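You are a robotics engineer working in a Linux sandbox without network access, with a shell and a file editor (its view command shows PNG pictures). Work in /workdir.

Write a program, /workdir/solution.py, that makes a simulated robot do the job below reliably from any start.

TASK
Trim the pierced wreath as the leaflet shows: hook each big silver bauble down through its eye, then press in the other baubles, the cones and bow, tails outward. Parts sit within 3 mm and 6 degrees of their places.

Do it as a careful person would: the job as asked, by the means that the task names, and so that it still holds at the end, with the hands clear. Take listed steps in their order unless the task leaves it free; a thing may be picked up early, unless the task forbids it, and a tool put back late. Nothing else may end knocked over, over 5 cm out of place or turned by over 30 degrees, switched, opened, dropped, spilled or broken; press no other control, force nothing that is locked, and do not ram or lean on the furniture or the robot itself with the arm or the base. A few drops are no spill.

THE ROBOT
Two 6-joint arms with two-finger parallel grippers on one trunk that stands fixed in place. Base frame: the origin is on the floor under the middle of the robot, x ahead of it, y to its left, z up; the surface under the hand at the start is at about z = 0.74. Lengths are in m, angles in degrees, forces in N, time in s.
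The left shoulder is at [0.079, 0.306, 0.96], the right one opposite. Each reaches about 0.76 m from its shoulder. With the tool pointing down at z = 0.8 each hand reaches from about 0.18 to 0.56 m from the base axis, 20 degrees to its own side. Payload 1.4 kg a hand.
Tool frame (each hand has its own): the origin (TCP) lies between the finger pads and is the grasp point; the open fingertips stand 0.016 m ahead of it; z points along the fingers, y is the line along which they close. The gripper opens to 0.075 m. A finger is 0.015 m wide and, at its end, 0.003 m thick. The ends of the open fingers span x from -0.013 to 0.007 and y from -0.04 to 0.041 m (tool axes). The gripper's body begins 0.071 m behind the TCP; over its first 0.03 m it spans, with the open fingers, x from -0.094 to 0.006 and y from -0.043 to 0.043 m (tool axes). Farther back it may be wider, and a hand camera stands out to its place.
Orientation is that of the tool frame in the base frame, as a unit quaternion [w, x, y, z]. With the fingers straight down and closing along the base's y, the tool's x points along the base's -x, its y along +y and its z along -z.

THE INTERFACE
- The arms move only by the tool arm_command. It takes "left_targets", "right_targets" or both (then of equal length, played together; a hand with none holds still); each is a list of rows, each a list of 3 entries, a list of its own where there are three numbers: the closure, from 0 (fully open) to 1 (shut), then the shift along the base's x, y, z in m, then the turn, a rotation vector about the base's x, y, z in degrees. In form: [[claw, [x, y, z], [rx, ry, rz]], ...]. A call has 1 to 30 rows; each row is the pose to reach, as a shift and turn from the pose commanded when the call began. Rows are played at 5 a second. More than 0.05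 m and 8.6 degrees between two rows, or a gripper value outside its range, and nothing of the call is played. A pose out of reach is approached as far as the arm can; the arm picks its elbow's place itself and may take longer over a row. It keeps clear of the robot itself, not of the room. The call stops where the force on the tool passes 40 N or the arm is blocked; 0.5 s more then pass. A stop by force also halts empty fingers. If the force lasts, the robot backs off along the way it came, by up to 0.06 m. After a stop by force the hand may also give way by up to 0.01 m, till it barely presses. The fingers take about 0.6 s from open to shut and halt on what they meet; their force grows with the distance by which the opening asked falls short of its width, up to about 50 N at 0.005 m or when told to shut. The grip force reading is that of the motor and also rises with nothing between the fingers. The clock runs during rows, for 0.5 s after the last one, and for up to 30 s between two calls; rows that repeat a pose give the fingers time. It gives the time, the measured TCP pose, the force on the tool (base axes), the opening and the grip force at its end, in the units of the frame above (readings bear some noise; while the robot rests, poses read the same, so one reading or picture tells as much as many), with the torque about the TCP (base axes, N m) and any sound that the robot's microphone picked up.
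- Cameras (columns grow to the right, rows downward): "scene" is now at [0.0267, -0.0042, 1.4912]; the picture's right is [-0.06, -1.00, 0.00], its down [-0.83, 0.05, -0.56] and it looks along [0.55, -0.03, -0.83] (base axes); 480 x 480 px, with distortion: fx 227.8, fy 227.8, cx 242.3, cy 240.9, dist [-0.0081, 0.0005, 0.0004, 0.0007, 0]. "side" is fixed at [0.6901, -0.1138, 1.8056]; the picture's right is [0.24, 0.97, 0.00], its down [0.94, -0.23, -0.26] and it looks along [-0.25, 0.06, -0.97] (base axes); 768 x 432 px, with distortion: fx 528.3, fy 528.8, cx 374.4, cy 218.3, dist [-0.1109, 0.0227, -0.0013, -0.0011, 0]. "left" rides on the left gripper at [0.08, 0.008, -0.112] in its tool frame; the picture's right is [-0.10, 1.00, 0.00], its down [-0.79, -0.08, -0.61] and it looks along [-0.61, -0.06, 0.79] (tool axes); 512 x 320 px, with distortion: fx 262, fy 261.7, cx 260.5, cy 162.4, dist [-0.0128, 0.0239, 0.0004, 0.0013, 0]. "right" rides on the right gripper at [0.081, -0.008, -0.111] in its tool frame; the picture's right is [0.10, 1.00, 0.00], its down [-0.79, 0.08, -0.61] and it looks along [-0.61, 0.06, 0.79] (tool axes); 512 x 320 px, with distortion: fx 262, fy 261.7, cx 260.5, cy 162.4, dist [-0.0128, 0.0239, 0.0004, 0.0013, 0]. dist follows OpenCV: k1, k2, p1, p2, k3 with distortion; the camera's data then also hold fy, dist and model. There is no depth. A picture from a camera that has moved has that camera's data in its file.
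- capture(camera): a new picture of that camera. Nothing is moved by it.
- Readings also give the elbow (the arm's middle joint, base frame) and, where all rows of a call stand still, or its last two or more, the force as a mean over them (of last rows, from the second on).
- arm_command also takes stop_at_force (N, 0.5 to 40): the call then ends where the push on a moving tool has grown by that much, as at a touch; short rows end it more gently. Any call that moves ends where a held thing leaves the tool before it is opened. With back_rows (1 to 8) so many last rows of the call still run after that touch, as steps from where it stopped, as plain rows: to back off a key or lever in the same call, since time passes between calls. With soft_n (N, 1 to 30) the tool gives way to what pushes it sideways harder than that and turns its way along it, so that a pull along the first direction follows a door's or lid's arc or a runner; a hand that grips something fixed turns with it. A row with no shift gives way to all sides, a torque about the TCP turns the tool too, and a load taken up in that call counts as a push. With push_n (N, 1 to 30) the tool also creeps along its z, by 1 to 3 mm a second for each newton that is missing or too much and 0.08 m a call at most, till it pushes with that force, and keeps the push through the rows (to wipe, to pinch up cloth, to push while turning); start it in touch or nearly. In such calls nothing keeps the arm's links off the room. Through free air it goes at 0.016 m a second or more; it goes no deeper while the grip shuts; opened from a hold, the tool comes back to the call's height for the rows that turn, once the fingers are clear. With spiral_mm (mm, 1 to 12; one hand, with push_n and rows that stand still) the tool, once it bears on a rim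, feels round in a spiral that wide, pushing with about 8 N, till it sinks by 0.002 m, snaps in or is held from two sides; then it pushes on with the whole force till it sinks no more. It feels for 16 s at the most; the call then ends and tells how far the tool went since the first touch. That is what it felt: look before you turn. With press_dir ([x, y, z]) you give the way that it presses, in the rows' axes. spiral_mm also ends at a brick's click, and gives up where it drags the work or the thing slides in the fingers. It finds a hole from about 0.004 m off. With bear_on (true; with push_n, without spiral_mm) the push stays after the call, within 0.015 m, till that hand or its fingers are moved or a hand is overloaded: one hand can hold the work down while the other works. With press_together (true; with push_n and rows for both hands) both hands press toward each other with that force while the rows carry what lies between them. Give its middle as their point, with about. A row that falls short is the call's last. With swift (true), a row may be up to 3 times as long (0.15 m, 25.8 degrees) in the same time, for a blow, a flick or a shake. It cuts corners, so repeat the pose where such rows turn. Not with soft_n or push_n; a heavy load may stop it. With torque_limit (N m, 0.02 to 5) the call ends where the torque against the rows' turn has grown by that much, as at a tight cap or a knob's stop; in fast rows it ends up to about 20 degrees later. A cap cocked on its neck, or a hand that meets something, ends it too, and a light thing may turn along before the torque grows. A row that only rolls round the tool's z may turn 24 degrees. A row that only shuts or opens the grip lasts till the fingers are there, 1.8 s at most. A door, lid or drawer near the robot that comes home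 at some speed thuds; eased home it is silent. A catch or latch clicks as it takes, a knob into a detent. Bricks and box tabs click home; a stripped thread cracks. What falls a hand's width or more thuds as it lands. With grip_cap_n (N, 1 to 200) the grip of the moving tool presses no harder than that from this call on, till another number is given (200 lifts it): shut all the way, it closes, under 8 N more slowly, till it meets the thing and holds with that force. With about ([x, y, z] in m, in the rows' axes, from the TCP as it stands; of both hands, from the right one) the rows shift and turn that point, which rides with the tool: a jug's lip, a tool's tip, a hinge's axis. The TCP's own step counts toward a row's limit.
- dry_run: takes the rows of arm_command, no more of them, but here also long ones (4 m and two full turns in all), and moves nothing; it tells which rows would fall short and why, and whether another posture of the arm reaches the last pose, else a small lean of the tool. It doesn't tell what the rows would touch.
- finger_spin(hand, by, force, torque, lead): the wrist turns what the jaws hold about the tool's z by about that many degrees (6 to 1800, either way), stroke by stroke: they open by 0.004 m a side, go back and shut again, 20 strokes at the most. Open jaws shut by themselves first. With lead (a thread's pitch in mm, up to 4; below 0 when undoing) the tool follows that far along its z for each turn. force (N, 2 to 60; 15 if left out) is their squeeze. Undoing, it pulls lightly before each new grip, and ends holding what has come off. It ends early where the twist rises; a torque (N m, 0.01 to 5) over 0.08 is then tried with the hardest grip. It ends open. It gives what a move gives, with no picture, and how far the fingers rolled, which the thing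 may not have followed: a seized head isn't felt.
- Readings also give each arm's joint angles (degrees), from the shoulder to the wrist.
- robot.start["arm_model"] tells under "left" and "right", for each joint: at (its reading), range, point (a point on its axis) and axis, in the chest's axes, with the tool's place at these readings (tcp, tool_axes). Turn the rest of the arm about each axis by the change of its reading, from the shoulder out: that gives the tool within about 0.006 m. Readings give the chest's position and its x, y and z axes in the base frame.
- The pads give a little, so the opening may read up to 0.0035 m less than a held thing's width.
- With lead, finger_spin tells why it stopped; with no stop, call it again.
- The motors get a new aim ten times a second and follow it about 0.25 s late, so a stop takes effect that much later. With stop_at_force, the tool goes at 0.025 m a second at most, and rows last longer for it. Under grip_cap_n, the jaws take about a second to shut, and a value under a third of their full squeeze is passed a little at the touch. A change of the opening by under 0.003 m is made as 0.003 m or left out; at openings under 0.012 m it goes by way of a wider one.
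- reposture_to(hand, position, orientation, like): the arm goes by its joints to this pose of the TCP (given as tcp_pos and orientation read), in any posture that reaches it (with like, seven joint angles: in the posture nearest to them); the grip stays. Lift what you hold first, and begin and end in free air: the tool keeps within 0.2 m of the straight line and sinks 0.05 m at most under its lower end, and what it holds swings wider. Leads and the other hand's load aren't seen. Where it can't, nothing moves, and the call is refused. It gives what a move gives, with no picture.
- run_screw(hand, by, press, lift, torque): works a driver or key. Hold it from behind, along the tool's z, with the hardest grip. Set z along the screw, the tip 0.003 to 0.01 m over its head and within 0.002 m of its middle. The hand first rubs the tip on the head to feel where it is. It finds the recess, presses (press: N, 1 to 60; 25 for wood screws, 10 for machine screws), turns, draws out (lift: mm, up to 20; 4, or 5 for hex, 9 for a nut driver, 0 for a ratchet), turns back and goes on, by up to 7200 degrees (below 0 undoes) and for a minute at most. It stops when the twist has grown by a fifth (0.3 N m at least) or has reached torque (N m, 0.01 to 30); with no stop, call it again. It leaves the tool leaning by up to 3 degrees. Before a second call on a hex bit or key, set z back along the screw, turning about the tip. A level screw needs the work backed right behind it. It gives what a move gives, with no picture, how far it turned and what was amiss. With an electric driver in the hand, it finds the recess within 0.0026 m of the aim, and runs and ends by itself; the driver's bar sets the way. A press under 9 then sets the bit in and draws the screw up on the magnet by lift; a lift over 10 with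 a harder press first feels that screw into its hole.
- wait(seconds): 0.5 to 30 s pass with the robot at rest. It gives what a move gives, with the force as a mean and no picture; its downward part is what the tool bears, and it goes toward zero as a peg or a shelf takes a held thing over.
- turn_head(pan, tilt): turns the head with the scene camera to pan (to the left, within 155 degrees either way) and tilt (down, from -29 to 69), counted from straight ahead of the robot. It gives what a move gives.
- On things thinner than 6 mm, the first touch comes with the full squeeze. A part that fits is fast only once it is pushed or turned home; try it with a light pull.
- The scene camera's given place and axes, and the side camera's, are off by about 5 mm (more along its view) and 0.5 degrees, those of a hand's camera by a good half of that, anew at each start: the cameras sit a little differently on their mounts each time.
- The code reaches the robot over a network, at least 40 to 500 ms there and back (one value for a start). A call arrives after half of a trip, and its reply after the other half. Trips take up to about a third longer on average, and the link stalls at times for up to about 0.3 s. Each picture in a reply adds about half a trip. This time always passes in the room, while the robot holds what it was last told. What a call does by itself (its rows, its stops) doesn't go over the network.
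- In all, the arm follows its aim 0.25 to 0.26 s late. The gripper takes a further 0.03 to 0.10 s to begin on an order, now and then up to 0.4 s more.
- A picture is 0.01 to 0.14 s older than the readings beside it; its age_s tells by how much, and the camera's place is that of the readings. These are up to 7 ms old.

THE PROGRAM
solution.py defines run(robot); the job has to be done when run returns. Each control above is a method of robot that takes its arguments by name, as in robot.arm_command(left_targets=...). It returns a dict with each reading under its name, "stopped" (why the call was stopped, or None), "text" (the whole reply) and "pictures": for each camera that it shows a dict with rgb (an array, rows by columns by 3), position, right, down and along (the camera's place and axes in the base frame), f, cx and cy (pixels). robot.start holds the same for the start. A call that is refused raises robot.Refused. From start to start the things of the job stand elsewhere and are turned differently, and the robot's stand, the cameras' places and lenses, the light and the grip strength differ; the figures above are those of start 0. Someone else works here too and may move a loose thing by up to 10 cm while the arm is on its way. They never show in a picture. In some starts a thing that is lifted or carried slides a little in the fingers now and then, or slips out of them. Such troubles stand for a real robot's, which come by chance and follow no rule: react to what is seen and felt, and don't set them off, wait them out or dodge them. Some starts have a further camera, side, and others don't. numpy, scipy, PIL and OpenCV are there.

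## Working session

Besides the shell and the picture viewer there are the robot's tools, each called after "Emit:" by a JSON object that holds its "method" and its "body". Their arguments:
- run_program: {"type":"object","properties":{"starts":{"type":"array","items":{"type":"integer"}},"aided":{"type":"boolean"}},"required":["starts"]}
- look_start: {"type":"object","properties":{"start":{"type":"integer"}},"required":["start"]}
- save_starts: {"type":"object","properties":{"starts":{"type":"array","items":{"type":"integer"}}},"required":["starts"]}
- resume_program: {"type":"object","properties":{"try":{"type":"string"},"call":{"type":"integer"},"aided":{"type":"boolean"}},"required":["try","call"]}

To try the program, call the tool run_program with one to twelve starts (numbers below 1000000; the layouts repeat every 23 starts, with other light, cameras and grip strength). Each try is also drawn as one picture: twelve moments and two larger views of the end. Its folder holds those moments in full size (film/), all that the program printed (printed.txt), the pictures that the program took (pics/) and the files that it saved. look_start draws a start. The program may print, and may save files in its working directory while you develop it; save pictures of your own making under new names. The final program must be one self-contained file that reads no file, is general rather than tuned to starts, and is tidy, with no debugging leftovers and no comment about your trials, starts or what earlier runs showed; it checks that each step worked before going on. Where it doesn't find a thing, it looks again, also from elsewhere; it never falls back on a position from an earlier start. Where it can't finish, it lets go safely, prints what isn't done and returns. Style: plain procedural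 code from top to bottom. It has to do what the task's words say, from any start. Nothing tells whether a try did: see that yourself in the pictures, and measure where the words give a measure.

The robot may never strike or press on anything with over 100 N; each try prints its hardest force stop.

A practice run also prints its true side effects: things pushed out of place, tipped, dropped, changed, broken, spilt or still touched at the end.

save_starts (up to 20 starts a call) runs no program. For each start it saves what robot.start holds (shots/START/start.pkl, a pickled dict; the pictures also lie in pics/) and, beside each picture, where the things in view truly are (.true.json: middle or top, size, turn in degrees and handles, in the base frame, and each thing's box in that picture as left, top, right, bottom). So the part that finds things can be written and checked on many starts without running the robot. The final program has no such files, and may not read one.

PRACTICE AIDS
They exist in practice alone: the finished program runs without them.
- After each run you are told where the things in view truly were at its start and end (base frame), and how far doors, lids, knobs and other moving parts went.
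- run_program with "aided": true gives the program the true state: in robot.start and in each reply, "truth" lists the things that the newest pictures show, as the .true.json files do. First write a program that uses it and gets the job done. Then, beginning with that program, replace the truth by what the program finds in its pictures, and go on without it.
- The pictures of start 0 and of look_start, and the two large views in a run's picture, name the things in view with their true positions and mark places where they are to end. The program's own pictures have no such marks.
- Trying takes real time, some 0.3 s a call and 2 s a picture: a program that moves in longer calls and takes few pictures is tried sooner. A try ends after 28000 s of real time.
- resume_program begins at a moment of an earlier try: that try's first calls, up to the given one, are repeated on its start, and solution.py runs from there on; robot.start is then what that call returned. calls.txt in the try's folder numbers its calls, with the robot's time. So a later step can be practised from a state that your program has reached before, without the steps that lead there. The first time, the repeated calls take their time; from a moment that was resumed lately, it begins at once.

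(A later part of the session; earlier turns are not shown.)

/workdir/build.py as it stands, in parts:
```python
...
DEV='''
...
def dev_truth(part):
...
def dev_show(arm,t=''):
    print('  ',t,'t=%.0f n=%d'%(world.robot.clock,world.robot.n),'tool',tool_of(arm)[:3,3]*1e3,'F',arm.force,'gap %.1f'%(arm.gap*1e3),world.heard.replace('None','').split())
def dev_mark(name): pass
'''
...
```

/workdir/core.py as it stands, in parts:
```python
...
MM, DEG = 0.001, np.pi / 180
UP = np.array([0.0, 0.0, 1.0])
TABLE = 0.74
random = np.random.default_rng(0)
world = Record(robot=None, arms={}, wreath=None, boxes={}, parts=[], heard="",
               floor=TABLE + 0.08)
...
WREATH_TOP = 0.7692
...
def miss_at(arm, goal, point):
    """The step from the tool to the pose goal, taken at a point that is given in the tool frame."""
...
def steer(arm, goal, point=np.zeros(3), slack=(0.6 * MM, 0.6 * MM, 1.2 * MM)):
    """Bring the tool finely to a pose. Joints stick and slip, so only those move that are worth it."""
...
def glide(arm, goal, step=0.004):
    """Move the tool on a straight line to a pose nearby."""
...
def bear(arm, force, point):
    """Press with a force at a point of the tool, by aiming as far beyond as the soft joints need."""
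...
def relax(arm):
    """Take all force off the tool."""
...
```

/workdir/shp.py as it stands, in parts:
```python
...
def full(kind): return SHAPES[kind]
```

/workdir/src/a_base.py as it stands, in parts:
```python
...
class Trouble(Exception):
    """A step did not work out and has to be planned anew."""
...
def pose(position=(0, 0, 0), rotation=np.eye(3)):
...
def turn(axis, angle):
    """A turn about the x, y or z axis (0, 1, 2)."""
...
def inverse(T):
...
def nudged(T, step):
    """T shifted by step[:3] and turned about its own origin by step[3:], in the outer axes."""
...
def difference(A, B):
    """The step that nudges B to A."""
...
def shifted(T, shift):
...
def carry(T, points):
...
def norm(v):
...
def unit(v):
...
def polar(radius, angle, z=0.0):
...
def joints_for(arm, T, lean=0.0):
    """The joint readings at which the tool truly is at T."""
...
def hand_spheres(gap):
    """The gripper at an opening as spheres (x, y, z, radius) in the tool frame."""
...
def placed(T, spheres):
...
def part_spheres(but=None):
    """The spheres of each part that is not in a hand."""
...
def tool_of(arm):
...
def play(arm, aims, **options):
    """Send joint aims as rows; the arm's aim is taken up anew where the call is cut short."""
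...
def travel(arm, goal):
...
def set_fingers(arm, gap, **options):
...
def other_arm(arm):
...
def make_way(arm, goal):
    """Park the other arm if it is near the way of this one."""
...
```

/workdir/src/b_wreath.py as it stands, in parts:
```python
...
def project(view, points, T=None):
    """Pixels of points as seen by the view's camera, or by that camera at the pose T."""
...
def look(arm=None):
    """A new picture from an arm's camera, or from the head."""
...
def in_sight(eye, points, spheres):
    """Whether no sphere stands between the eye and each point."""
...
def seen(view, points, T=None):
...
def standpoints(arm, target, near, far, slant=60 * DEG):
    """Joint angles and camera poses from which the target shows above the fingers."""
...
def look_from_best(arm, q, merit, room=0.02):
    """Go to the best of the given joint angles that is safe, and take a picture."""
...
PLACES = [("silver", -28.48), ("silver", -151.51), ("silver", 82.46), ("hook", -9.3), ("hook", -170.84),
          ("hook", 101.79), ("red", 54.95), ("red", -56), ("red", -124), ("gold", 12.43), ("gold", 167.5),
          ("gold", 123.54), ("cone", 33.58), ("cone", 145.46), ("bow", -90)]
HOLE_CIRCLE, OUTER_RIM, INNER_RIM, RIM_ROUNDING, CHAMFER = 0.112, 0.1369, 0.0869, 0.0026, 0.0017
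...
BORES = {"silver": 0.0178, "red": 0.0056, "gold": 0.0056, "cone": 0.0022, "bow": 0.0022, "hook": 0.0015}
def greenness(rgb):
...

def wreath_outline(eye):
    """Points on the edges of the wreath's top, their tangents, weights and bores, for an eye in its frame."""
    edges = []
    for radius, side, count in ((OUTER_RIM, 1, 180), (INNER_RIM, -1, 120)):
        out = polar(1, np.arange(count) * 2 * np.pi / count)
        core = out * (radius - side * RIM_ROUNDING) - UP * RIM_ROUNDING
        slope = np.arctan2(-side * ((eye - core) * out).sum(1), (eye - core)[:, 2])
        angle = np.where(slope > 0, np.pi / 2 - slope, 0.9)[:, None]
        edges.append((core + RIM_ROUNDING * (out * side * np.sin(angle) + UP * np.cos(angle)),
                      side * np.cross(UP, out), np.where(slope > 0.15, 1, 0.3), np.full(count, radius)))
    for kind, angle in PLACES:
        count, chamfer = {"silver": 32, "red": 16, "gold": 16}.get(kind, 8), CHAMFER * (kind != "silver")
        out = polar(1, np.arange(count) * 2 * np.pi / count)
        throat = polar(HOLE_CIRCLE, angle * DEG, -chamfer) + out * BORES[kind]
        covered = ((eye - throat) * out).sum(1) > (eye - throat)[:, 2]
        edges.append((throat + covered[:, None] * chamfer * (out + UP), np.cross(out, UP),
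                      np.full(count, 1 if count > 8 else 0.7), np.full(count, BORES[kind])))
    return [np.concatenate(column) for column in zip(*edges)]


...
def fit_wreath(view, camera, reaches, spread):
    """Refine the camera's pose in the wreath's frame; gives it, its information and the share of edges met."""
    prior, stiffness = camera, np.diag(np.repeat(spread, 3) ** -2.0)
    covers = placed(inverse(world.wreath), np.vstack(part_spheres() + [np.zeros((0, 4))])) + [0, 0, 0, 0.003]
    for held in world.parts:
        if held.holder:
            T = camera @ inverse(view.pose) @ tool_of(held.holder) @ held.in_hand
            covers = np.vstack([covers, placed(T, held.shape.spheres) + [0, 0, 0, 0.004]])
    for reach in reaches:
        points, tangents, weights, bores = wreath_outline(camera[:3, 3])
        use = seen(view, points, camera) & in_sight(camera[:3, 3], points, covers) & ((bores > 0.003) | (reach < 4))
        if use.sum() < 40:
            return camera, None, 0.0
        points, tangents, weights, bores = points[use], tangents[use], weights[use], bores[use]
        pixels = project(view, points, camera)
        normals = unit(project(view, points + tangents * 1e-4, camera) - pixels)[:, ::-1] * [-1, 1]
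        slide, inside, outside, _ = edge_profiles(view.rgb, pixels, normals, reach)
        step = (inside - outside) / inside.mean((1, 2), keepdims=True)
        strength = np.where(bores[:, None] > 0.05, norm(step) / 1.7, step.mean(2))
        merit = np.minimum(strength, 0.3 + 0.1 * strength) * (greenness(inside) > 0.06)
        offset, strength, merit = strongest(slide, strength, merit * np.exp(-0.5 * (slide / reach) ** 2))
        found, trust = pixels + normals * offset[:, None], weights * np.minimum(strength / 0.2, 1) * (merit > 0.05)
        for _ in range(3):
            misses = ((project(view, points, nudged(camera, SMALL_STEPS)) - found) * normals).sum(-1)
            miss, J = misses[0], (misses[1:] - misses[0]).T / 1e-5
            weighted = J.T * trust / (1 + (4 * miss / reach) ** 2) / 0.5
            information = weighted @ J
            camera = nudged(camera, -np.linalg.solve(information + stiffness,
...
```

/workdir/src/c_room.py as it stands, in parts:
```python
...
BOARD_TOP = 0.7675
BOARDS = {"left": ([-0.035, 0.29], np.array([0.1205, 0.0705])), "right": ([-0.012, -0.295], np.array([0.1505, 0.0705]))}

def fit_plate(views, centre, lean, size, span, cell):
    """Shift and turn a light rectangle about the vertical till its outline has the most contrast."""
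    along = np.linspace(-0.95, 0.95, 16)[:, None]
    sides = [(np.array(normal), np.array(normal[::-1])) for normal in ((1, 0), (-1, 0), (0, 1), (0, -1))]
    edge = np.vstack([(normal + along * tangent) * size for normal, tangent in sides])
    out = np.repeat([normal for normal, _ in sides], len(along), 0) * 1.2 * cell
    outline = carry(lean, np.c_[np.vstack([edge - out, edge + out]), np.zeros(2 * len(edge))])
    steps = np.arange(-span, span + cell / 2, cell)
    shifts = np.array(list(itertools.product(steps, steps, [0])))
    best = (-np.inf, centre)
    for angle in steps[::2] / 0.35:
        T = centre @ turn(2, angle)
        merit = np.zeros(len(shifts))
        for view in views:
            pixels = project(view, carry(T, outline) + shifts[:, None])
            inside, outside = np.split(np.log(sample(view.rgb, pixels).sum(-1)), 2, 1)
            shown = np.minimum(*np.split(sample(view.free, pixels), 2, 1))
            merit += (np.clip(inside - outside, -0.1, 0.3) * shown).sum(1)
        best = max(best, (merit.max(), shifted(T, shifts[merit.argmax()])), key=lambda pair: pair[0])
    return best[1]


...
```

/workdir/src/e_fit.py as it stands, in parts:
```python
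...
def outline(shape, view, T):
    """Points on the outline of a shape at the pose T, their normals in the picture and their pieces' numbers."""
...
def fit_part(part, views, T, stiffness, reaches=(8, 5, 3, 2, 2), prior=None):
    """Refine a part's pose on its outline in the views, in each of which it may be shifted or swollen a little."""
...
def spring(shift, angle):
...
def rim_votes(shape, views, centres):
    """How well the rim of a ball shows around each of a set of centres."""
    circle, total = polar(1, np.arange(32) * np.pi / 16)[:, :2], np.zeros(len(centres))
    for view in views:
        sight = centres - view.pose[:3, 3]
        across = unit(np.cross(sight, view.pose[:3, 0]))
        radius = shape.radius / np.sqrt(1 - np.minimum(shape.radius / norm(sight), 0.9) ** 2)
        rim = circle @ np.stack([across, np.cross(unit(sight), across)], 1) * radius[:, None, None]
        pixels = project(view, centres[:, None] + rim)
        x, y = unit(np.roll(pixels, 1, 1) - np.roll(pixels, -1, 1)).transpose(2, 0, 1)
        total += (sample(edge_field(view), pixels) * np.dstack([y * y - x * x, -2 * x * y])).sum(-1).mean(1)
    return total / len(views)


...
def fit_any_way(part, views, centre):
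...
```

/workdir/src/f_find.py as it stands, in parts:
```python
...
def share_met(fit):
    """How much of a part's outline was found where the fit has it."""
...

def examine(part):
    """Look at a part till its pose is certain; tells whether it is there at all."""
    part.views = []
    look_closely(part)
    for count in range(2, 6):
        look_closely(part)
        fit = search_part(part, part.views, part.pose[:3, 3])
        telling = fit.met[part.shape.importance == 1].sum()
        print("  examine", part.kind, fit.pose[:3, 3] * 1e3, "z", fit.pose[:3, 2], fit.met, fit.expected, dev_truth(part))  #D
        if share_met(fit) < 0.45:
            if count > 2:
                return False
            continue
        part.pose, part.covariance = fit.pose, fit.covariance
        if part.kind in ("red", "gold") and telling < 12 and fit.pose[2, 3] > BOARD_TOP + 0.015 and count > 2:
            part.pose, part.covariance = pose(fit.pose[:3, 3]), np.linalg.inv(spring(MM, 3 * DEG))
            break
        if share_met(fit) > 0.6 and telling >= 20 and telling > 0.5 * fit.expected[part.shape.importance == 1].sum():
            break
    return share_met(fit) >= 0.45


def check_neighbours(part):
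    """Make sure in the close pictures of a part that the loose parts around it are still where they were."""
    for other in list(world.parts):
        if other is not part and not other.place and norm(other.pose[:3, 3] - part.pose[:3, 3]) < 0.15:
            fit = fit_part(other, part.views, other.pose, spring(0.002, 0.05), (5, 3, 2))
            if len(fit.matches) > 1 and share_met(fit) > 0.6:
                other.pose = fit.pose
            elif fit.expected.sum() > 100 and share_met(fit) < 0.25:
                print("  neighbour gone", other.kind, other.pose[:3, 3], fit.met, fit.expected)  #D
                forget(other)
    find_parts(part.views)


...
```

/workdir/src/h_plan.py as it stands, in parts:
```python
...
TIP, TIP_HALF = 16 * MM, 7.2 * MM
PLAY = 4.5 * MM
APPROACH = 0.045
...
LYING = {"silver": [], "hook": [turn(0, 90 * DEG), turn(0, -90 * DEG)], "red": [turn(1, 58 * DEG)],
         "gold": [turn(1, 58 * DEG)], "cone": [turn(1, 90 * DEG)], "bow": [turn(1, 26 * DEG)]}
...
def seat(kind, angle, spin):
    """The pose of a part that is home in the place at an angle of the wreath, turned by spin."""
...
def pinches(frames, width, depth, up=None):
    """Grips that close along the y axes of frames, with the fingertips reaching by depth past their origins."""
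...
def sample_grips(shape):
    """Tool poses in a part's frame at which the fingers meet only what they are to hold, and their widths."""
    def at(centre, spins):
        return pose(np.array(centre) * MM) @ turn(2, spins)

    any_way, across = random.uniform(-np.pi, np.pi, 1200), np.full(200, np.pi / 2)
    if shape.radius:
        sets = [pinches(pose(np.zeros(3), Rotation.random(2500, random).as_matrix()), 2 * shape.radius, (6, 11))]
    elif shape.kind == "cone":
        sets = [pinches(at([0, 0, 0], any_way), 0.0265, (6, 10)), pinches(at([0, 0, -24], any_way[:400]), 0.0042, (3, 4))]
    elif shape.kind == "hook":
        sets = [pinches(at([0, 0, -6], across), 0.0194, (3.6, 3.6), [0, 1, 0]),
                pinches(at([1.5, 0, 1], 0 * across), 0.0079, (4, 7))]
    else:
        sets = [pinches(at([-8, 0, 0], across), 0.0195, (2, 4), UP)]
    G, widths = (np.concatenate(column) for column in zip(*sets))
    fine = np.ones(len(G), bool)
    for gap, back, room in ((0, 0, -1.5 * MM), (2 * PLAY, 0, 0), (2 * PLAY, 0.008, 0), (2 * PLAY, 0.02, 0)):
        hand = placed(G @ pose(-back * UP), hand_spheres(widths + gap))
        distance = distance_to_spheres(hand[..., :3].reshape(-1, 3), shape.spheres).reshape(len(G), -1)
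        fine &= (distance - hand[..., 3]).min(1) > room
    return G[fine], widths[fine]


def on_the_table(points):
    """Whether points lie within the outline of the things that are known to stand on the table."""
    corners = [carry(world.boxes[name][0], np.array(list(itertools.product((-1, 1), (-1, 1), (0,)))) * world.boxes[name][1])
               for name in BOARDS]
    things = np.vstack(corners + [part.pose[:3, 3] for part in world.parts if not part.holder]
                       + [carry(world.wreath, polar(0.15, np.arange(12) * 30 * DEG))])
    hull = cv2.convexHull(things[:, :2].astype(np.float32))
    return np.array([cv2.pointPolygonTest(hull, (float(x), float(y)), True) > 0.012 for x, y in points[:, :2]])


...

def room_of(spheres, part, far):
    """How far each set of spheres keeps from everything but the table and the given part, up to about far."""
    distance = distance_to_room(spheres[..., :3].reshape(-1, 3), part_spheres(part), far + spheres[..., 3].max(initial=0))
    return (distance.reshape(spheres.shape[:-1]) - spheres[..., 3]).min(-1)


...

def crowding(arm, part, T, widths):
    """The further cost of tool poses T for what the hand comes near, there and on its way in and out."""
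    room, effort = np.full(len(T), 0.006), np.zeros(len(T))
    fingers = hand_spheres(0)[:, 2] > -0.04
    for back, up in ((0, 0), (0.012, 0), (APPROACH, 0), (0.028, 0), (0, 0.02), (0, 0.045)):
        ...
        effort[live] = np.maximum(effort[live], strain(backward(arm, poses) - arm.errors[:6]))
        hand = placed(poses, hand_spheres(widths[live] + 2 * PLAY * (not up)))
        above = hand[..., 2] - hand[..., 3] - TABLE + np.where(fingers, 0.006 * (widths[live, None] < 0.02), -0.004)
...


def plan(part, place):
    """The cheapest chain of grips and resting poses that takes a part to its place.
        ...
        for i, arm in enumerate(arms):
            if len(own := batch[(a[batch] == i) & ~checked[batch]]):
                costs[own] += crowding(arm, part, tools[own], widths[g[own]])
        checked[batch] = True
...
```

View /workdir/v/a.png

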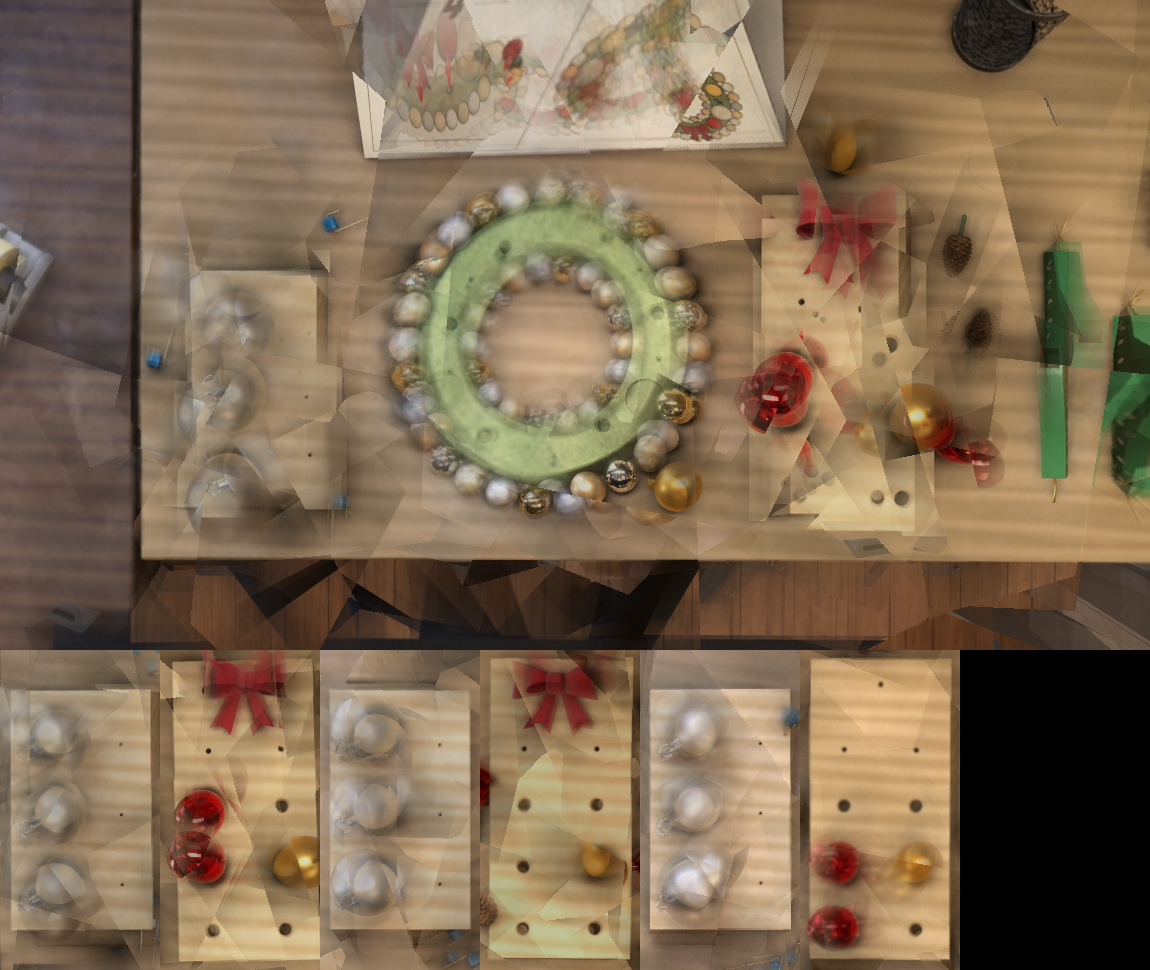

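```bash
cd /workdir && cat > ed.py <<'EOF'
def sub(f,a,b):
    f='/workdir/src/'+f; s=open(f).read(); assert s.count(a)==1,(f,a,s.count(a)); open(f,'w').write(s.replace(a,b))
def span(f,a,b,new):
    f='/workdir/src/'+f; s=open(f).read(); i=s.index(a); j=s.index(b,i+1) if b else len(s); open(f,'w').write(s[:i]+new+s[j:])
EOF
python3 - <<'EOF'
from ed import *
span('h_plan.py','def on_the_table','def room_of','''def support(points):
    """The height of the board or the table under each point, and how far the point is within that top's edge."""
    corners = np.array(list(itertools.product((-1, 1), (-1, 1), (0,))))
    things = [carry(world.boxes[name][0], corners * world.boxes[name][1]) for name in BOARDS]
    things += [part.pose[:3, 3] for part in world.parts if not part.holder]
    things.append(carry(world.wreath, polar(0.16, np.arange(12) * 30 * DEG)))
    hull = cv2.convexHull(np.vstack(things)[:, :2].astype(np.float32))
    heights = np.full(len(points), TABLE)
    within = np.array([cv2.pointPolygonTest(hull, (float(x), float(y)), True) for x, y in points[:, :2]])
    for name in BOARDS:
        local = carry(inverse(world.boxes[name][0]), points)[:, :2]
        inside = (BOARDS[name][1] - np.abs(local)).min(1)
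        hollow = norm(local[:, None] - DIMPLES).min(1) - BORES["silver"] if name == "left" else 1
        heights[inside > 0], within[inside > 0] = BOARD_TOP, np.minimum(inside, hollow)[inside > 0]
    return heights, within


def stations(part):
    """Poses in which a part can be set down to be taken anew: in a free place of the wreath, or lying."""
    kind, shape = part.kind, part.shape
    taken = np.array([other.pose[:3, 3] for other in world.parts if other is not part]).reshape(-1, 3)
    hosts = {"silver": ["silver"], "hook": ["cone", "bow"], "bow": ["cone", "bow"], "cone": ["cone", "bow"]}.get(kind, [])
    poses = [seat(kind, angle, (np.arange(36) + random.uniform()) * 10 * DEG) for host, angle in PLACES if host in hosts
             and (norm(taken - carry(world.wreath, polar(HOLE_CIRCLE, angle * DEG)[None])) > 0.03).all()]
    if kind == "silver" and not part.holder:
        poses.append(pose(part.pose[:3, 3]) @ turn(2, np.arange(24) * 15 * DEG))
    for lying in LYING[kind]:
        count = 4000
        spins = turn(2, random.uniform(-np.pi, np.pi, count) * (kind in ("red", "gold", "cone")))
        T = turn(2, random.uniform(-np.pi, np.pi, count)) @ lying @ spins
        T[:, :2, 3] = world.wreath[:2, 3] + random.uniform([-0.25, -0.48], [0.2, 0.4], (count, 2))
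        heights, within = support(T[:, :3, 3])
        T[:, 2, 3] = heights - (carry(lying, shape.spheres[:, :3])[:, 2] - shape.spheres[:, 3]).min()
        T = T[within > np.where(heights > TABLE, norm(shape.marks).max() * 0.7, 0.005)]
        poses.append(T[room_of(placed(shifted(T, 0.015 * UP), shape.spheres), part, 0.02) > 0.0145][:400])
    return np.concatenate(poses + [np.zeros((0, 4, 4))])


''')
sub('c_room.py','\n\n\ndef fit_plate','\nDIMPLES = np.array([[-0.075, 0.025], [0, 0.025], [0.075, 0.025]])\n\n\ndef fit_plate')
sub('b_wreath.py','''    return [np.concatenate(column) for column in zip(*edges)]''','''    for part in world.parts:
        if part.place is not None and part.shape.radius:
            centre = carry(inverse(world.wreath), part.pose[None, :3, 3])[0]
            rim = ball_rims(eye, centre[None], part.shape.radius)[0]
            edges.append((rim, np.cross(rim - centre, unit(eye - centre)) / part.shape.radius, np.full(32, 0.5), np.zeros(32)))
    return [np.concatenate(column) for column in zip(*edges)]''')
sub('b_wreath.py','''def wreath_outline(eye):
    """Points on the edges of the wreath's top, their tangents, weights and bores, for an eye in its frame."""''','''def ball_rims(eye, centres, radius):
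    """Points around each ball that lie on its outline as seen from the eye."""
    sight = centres - eye
    across = unit(np.cross(sight, [0.8, 0.6, 0.01]))
    radius = radius / np.sqrt(1 - np.minimum(radius / norm(sight), 0.9) ** 2)
    axes = np.stack([across, np.cross(unit(sight), across)], 1) * radius[:, None, None]
    return centres[:, None] + polar(1, np.arange(32) * np.pi / 16)[:, :2] @ axes


def wreath_outline(eye):
    """Points on the edges of the wreath's top, holes and baubles, with tangents, weights and bores, in its frame."""''')
sub('b_wreath.py','''        use = seen(view, points, camera) & in_sight(camera[:3, 3], points, covers) & ((bores > 0.003) | (reach < 4))''','''        use = seen(view, points, camera) & in_sight(camera[:3, 3], points * 0.99 + camera[:3, 3] * 0.01, covers)
        use &= (bores > 0.003) | (bores == 0) | (reach < 4)''')
sub('b_wreath.py','''        strength = np.where(bores[:, None] > 0.05, norm(step) / 1.7, step.mean(2))
        merit = np.minimum(strength, 0.3 + 0.1 * strength) * (greenness(inside) > 0.06)''','''        strength = np.where(((bores > 0.05) | (bores == 0))[:, None], norm(step) / 1.7, step.mean(2))
        merit = np.minimum(strength, 0.3 + 0.1 * strength) * ((greenness(inside) > 0.06) | (bores == 0)[:, None])''')
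span('e_fit.py','    circle, total = polar(1','        x, y = unit(np.roll','''    total = np.zeros(len(centres))
    for view in views:
        pixels = project(view, ball_rims(view.pose[:3, 3], centres, shape.radius))
''')
sub('f_find.py','if other is not part and not other.place and','if other is not part and other.place is None and not other.holder and')
sub('f_find.py','''        part.pose, part.covariance = fit.pose, fit.covariance
''','''        part.pose = settled(part.shape, fit.pose)
''')
sub('f_find.py','''            part.pose, part.covariance = pose(fit.pose[:3, 3]), np.linalg.inv(spring(MM, 3 * DEG))''','''            part.pose = pose(fit.pose[:3, 3])''')
sub('f_find.py','''def examine(part):''','''def settled(shape, T):
    """A fitted pose laid exactly on the table or a board, where it nearly is so."""
    if shape.kind == "hook" and abs(T[2, 1]) > np.cos(12 * DEG):
        T = nudged(T, np.r_[0, 0, 0, np.cross(T[:3, 1] * np.sign(T[2, 1]), UP)])
    spheres = placed(T, shape.spheres)
    gap = (spheres[:, 2] - spheres[:, 3]).min() - support(T[None, :3, 3])[0][0]
    return shifted(T, -gap * UP) if abs(gap) < 2.5 * MM else T


def examine(part):''')
EOF
cat > src/i_carry.py <<'EOF'


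# ---------------------------------------------------------------- taking and putting

GRIP_FORCE = 35


def take(part, leg):
    """Grip a part as planned and lift it."""
    arm = leg.arm
    hover = joints_for(arm, part.pose @ leg.grip @ pose(-APPROACH * UP))
    make_way(arm, hover)
    set_fingers(arm, leg.width + 2 * PLAY)
    travel(arm, hover)
    view = look(arm)
    fit = fit_part(part, [view], part.pose, spring([1.2 * MM, 1.2 * MM, 0.4 * MM], 0.7 * DEG), (6, 4, 3, 2))
    print("  before the grip", difference(fit.pose, part.pose) * np.repeat([1e3, 1 / DEG], 3), fit.met, fit.expected)  #D
    if fit.met.sum() < 0.35 * fit.expected.sum():
        raise Trouble(f"the {part.kind} part has moved")
    part.pose = settled(part.shape, fit.pose)
    goal, pinch = part.pose @ leg.grip, np.array([0, 0, 0.01])
    glide(arm, goal @ pose(-0.018 * UP), 0.008)
    steer(arm, goal @ pose(-0.016 * UP), pinch, (MM, MM, 1.5 * MM))
    low = (placed(goal, hand_spheres(leg.width))[:, 2].min() - support(part.pose[None, :3, 3])[0][0]) < 2 * MM
    near = shifted(goal, 2 * MM * UP * low)
    glide(arm, near)
    steer(arm, near, pinch, (MM, MM, MM))
    if low:
        bear(arm, -1.5 * UP, pinch)
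    dev_show(arm, "at grip %s" % (miss_at(arm, goal, pinch) * np.repeat([1e3, 1 / DEG], 3)))  #D
    set_fingers(arm, 0, grip_cap_n=GRIP_FORCE)
    off = difference(inverse(tool_of(arm)) @ part.pose, inverse(leg.grip))
    part.holder, part.width, part.place = arm, leg.width, None
    part.in_hand = nudged(inverse(leg.grip), off * [1, 0, not low, 0, 1, 0])
    dev_show(arm, "closed on %.1f" % (leg.width * 1e3))  #D
    check_grip(part)
    if low:
        relax(arm)
    glide(arm, shifted(tool_of(arm), 0.04 * UP), 0.007)
    check_grip(part)


def check_grip(part):
    arm = part.holder
    if not max(part.width - 0.006, 0.0015) < arm.gap < part.width + 0.004:
        part.pose, part.holder = tool_of(arm) @ part.in_hand, None
        raise Trouble(f"the {part.kind} part is not in the hand as it should be")


def register(view):
    """Set a view's pose right by the wreath in it; gives the correction, or None if the wreath is not made out."""
    camera, _, share = fit_wreath(view, inverse(world.wreath) @ view.pose, (5, 3, 2, 2), (0.4 * MM, 0.06 * DEG))
    correction = world.wreath @ camera @ inverse(view.pose)
    print("  register", view.arm.name, "%.2f" % share, difference(inverse(correction) @ world.wreath, world.wreath) * np.repeat([1e3, 1 / DEG], 3))  #D
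    if share < 0.45:
        return None
    view.pose = world.wreath @ camera
    return correction


def watch(part):
    """A picture of a held part from the other hand, across the sight of the holder's own camera."""
    holder, arm = part.holder, other_arm(part.holder)
    T = tool_of(holder) @ part.in_hand
    marks = carry(T, np.linspace(part.shape.marks[0], [0, 0, 0], 5))
    q, cameras = standpoints(arm, marks[1], 0.16, 0.42, 68 * DEG)
    sights, own = unit(marks[1] - cameras[:, :3, 3]), unit(marks[1] - holder.view.pose[:3, 3])
    merit = 4 * norm(np.cross(sights, own)) + 2 * norm(sights[:, :2]) - norm(marks[1] - cameras[:, :3, 3]) / 0.07
    best = np.argsort(-merit)[:150]
    hand = placed(tool_of(holder), hand_spheres(holder.gap) + [0, 0, 0, 0.004])
    covers = np.vstack([hand, placed(T, part.shape.spheres[part.shape.spheres[:, 3] > 0.01])] + part_spheres())
    shown = [in_sight(eye, marks[:3], covers).mean() + 0.5 * in_sight(eye, marks[3:], hand).mean() for eye in cameras[best, :3, 3]]
    return look_from_best(arm, q[best], merit[best] + 6 * np.array(shown), 0.015)


def measure_in_hand(part, on_wreath):
    """See from both hands how a part sits in the fingers; gives the correction from the arm's frame to the wreath's."""
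    arm, correction = part.holder, np.eye(4)
    views = [look(arm)]
    if on_wreath and (correction := register(views[0])) is None:
        raise Trouble("the wreath has moved")
    try:
        views.append(watch(part))
        if not on_wreath or register(views[1]) is None:
            views[1].pose = correction @ views[1].pose
    except Trouble as trouble:
        print(trouble)
    tool = correction @ tool_of(arm)
    T, R = tool @ part.in_hand, np.kron(np.eye(2), tool[:3, :3])
    free = 8 * DEG if part.kind in ("red", "gold") else 2 * DEG
    fit = fit_part(part, views, T, R @ spring([1.5 * MM, 0.4 * MM, 1.5 * MM], [free, 5 * DEG, free]) @ R.T)
    print("  in hand", difference(inverse(tool) @ fit.pose, part.in_hand) * np.repeat([1e3, 1 / DEG], 3), fit.met, fit.expected, dev_truth(part))  #D
    telling = part.shape.importance == 1
    if fit.met[telling].sum() < 0.5 * fit.expected[telling].sum() or share_met(fit) < 0.45:
        other = fit_any_way(part, views, fit.pose[:3, 3])
        print("  any way", difference(inverse(tool) @ other.pose, part.in_hand) * np.repeat([1e3, 1 / DEG], 3), other.met, other.expected)  #D
        if other.met @ part.shape.importance > fit.met @ part.shape.importance + 10:
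            fit = other
    part.in_hand, part.views = inverse(tool) @ fit.pose, views
    dev_mark("hand", part, fit.pose)  #D
    return correction


def depth_of(part, rest):
    """How far a part at rest reaches into the wreath."""
    spheres = placed(rest, part.shape.spheres)
    over_wreath = abs(norm(rest[:2, 3] - world.wreath[:2, 3]) - HOLE_CIRCLE) < 0.025
    return max(WREATH_TOP - (spheres[:, 2] - spheres[:, 3]).min(), 0) * over_wreath


def spun_to_suit(part, rest):
    """A resting pose of a round part, spun about its axis so that the hand turns least."""
    if part.kind in ("red", "gold", "cone"):
        R = rest[:3, :3].T @ (tool_of(part.holder) @ part.in_hand)[:3, :3]
        return rest @ turn(2, np.arctan2(R[1, 0] - R[0, 1], R[0, 0] + R[1, 1]))
    return rest


def lower(part, rest, correction):
    """Bring a held part down to its rest; tells whether it went in."""
    arm, depth = part.holder, depth_of(part, rest)
    goal = inverse(correction) @ rest @ inverse(part.in_hand)
    tip = carry(part.in_hand, part.shape.marks[:1] * (part.kind != "silver"))[0]
    for rise in (0.009, 0.003):
        above = shifted(goal, (depth + rise) * UP)
        glide(arm, above)
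        steer(arm, above, tip, np.array([0.6, 0.6, 1.2]) * (MM if rise < 0.005 and depth else 2 * MM))
    dev_show(arm, "above %s" % (miss_at(arm, above, tip) * np.repeat([1e3, 1 / DEG], 3)))  #D
    glide(arm, shifted(goal, max(depth - 0.008, 0) * UP), 0.003)
    dev_show(arm, "entered %s of %.1f" % (miss_at(arm, goal, tip) * np.repeat([1e3, 1 / DEG], 3), depth * 1e3))  #D
    if depth > 0.008:
        glide(arm, shifted(tool_of(arm), miss_at(arm, goal, tip)[2] * UP), 0.003)
    for force in (1.5, 4, 7):
        bear(arm, -force * UP, tip)
        dev_show(arm, "bears %.1f %s" % (force, miss_at(arm, goal, tip) * np.repeat([1e3, 1 / DEG], 3)))  #D
        if -miss_at(arm, goal, tip)[2] < max(0.45 * depth, 0.004):
            return True
    return False


def press(arm, point):
    """Press down harder and harder till something snaps home."""
    for force in (8, 14, 20, 26, 32):
        if "snap" not in world.heard:
            bear(arm, -force * UP, point)
            dev_show(arm, "press %d" % force)  #D
    relax(arm)
    return "snap" in world.heard


def let_go(part):
    arm = part.holder
    relax(arm)
    part.pose, part.holder = tool_of(arm) @ part.in_hand, None
    set_fingers(arm, arm.gap + 2 * RELEASE + 0.002)
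    glide(arm, tool_of(arm) @ pose(-APPROACH * UP), 0.007)


RELEASE = 2.5 * MM


def put(part, leg, place):
    """Carry a held part to its next rest and leave it there; tells whether it is home."""
    arm = part.holder
    for _ in range(4):
        depth = depth_of(part, leg.rest)
        hover = joints_for(arm, shifted(leg.rest, (depth + 0.016) * UP) @ inverse(part.in_hand))
        make_way(arm, hover)
        travel(arm, hover)
        check_grip(part)
        before = part.in_hand
        correction = measure_in_hand(part, depth > 0)
        leg.rest = spun_to_suit(part, leg.rest)
        if norm(difference(inverse(correction) @ leg.rest, tool_of(arm) @ part.in_hand)[3:]) < 5 * DEG:
            break
        leg = plan(part, place) or leg
    world.heard = ""
    if not lower(part, leg.rest, correction):
        relax(arm)
        glide(arm, shifted(tool_of(arm), 0.016 * UP))
        raise Trouble(f"the {part.kind} part does not go in")
    home = leg.home and (part.kind == "silver" or press(arm, carry(part.in_hand, part.shape.marks[:1])[0]))
    print("  left at", difference(correction @ tool_of(arm) @ part.in_hand, leg.rest) * np.repeat([1e3, 1 / DEG], 3))  #D
    let_go(part)
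    part.pose = leg.rest
    return home
EOF
cat >> build.py <<'EOF'
EOF
python3 - <<'EOF'
s=open('/workdir/build.py').read()
s=s.replace("def dev_mark(name): pass","""def dev_mark(name,part,T):
    ims=[]
    for v in part.views:
        u=project(v,T[None,:3,3])[0]; r=.055/norm(T[:3,3]-v.pose[:3,3])*v.focal[0]; k=130/r; M=np.array([[k,0,130-k*u[0]],[0,k,130-k*u[1]]])
        c=cv2.warpAffine((255*np.clip((v.rgb-12)/255,0,1)**.8*(.7+.3*v.free[...,None])).astype(np.uint8),M,(260,260),flags=cv2.INTER_CUBIC)
        p,n,_=outline(part.shape,v,T)
        for x in project(v,carry(T,p))@M[:,:2].T+M[:,2]: cv2.circle(c,tuple(np.round(x*16).astype(int)),8,(0,255,0),-1,cv2.LINE_AA,4)
        ims.append(c)
    cv2.imwrite('m_%04d_%s_%s.png'%(world.robot.n,name,part.kind),np.hstack(ims)[:,:,::-1])""")
open('/workdir/build.py','w').write(s)
from ed import *
sub('h_plan.py','def crowding(arm, part, T, widths):','def crowding(arm, part, T, widths, play):')
sub('h_plan.py','widths[live] + 2 * PLAY * (not up)','widths[live] + 2 * play[live] * (not up)')
sub('h_plan.py','crowding(arm, part, tools[own], widths[g[own]])','crowding(arm, part, tools[own], widths[g[own]], np.where(r[own] < len(ends), RELEASE, PLAY))')
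sub('h_plan.py','PLAY = 4.5 * MM','PLAY, RELEASE = 4.5 * MM, 2 * MM')
sub('i_carry.py','RELEASE = 2.5 * MM\n\n\n','')
sub('h_plan.py','''pinches(at([1.5, 0, 1], 0 * across), 0.0079, (4, 7))''','''pinches(at(random.uniform([0, 0, 0], [5, 0, 3], (600, 3)), 0.0), 0.0079, (4, 6))''')
EOF
python3 build.py; python3 t8.py 1,10,2 hook,cone,red,gold,bow
```

```text
1 hook [0.28 0.18 0.74] [ 0.8  -0.6  -0.01]  plan cost 9.82 rounds 52 edges 42513 home False
       right 0.019 [0.3  0.23 0.74] 1.5s
1 hook [0.31 0.29 0.74] [ 0.48 -0.88  0.01]  no plan 14 at start 0 45 at goal 98 114 grips 800 rests 771
1 hook [0.63 0.37 0.74] [ 0.94  0.34 -0.01]  no plan 18 at start 5 6 at goal 0 84 grips 800 rests 845
1 red [ 0.39 -0.31  0.76] [ 0.09 -0.66  0.75]  plan cost 2.14 rounds 1 edges 82204 home True
       right 0.041 [0.56 0.02 0.79] 0.5s
1 red [ 0.48 -0.11  0.76] [-0.1   0.84 -0.53]  plan cost 4.52 rounds 9 edges 85636 home False
       left 0.041 [0.38 0.34 0.79] 0.7s
1 red [ 0.29 -0.32  0.76] [-0.13 -0.76  0.63]  plan cost 2.16 rounds 1 edges 87834 home True
       right 0.041 [0.37 0.15 0.79] 0.5s
1 gold [ 0.67 -0.24  0.76] [-0.82  0.22  0.54]  plan cost 2.26 rounds 3 edges 89065 home True
       right 0.042 [ 0.49 -0.02  0.79] 0.6s
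1 gold [ 0.39 -0.24  0.79] [0. 0. 1.]  plan cost 2.34 rounds 2 edges 104671 home True
       left 0.042 [0.49 0.2  0.79] 0.6s
1 gold [ 0.56 -0.31  0.76] [-0.41  0.75  0.53]  plan cost 3.10 rounds 3 edges 101696 home True
       right 0.042 [0.56 0.15 0.79] 0.6s
1 cone [ 0.34 -0.13  0.78] [-0.01  0.12  0.99]  plan cost 2.14 rounds 2 edges 79276 home True
       right 0.026 [ 0.53 -0.01  0.78] 0.5s
1 cone [ 0.47 -0.31  0.75] [ 1. -0. -0.]  plan cost 7.03 rounds 71 edges 78194 home False
       right 0.004 [ 0.33 -0.2   0.78] 2.0s
1 bow [ 0.57 -0.2   0.78] [-0.  0.  1.]  plan cost 2.25 rounds 1 edges 9539 home True
       right 0.02 [0.35 0.09 0.78] 0.1s
10 hook [0.54 0.15 0.74] [-0.39  0.92 -0.  ]  no plan 96 at start 8 14 at goal 27 133 grips 800 rests 544
10 hook [0.26 0.14 0.74] [ 1.   -0.06 -0.  ]  no plan 21 at start 0 56 at goal 226 263 grips 800 rests 541
10 hook [0.4  0.33 0.74] [-0.97  0.25 -0.02]  no plan 12 at start 14 19 at goal 0 93 grips 800 rests 537
10 red [ 0.33 -0.46  0.76] [-0.2  -0.8   0.57]  plan cost 2.18 rounds 1 edges 72711 home True
       right 0.041 [ 0.51 -0.13  0.79] 0.5s
10 red [ 0.34 -0.32  0.79] [0. 0. 1.]  plan cost 2.02 rounds 1 edges 88523 home True
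       right 0.041 [ 0.32 -0.13  0.79] 0.5s
10 red [ 0.4  -0.32  0.79] [0. 0. 1.]  plan cost 2.03 rounds 1 edges 117827 home True
       right 0.041 [ 0.32 -0.    0.79] 0.5s
10 gold [ 0.27 -0.19  0.76] [-0.3  -0.79  0.54]  plan cost 3.18 rounds 14 edges 115373 home True
       right 0.042 [ 0.44 -0.17  0.79] 0.9s
10 gold [ 0.34 -0.39  0.79] [0. 0. 1.]  plan cost 2.01 rounds 1 edges 122753 home True
       right 0.042 [0.44 0.04 0.79] 0.6s
10 gold [ 0.6  -0.36  0.76] [-0.83 -0.18  0.53]  plan cost 3.30 rounds 9 edges 117398 home True
       right 0.042 [ 0.51 -0.    0.79] 0.8s
10 cone [ 0.51 -0.47  0.75] [-0.98  0.2  -0.  ]  no plan 149 at start 12 72 at goal 1590 5685 grips 1414 rests 468
10 cone [ 0.44 -0.49  0.75] [ 0.95 -0.31 -0.01]  plan cost 6.81 rounds 72 edges 84501 home False
       right 0.004 [0.4  0.21 0.78] 2.2s
10 bow [ 0.52 -0.36  0.78] [0. 0. 1.]  plan cost 2.02 rounds 1 edges 9298 home True
       right 0.02 [ 0.3  -0.07  0.78] 0.1s
2 hook [0.23 0.22 0.74] [0.91 0.41 0.01]  plan cost 12.64 rounds 103 edges 52386 home False
       left 0.019 [0.25 0.18 0.74] 2.6s
2 hook [0.22 0.13 0.74] [-0.98  0.19  0.  ]  plan cost 11.90 rounds 78 edges 56414 home False
       right 0.019 [ 0.46 -0.48  0.74] 2.1s
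2 hook [ 0.23 -0.01  0.74] [ 0.54 -0.84 -0.01]  no plan 20 at start 0 56 at goal 20 107 grips 800 rests 862
2 red [ 0.39 -0.45  0.76] [ 0.78 -0.3   0.55]  plan cost 4.21 rounds 12 edges 118841 home False
       right 0.041 [ 0.29 -0.39  0.79] 0.8s
2 red [ 0.23 -0.44  0.76] [-0.71  0.44  0.55]  plan cost 4.48 rounds 24 edges 134570 home False
       right 0.041 [ 0.32 -0.33  0.79] 1.1s
2 red [ 0.4  -0.32  0.79] [0. 0. 1.]  plan cost 2.03 rounds 1 edges 137223 home True
       right 0.041 [ 0.32 -0.    0.79] 0.6s
2 gold [ 0.58 -0.37  0.76] [-0.82  0.18  0.54]  plan cost 2.24 rounds 3 edges 128932 home True
       right 0.042 [ 0.44 -0.17  0.79] 0.7s
2 gold [ 0.21 -0.32  0.76] [0.2  0.82 0.53]  no plan 32 at start 0 298 at goal 10648 11474 grips 1908 rests 425
2 gold [ 0.3  -0.46  0.76] [-0.47  0.49  0.73]  plan cost 2.20 rounds 3 edges 128216 home True
       right 0.042 [ 0.51 -0.    0.79] 0.7s
2 cone [ 0.49 -0.27  0.75] [ 1.   -0.09 -0.  ]  plan cost 8.39 rounds 116 edges 97438 home False
       right 0.004 [ 0.34 -0.36  0.78] 2.9s
2 cone [ 0.6  -0.31  0.75] [ 0.23 -0.97 -0.01]  plan cost 7.53 rounds 88 edges 88188 home False
       right 0.004 [ 0.28 -0.35  0.78] 2.4s
2 bow [ 0.53 -0.5   0.76] [ 0.05 -0.4   0.92]  plan cost 4.24 rounds 1 edges 9250 home False
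       right 0.02 [ 0.31 -0.06  0.78] 0.1s
```

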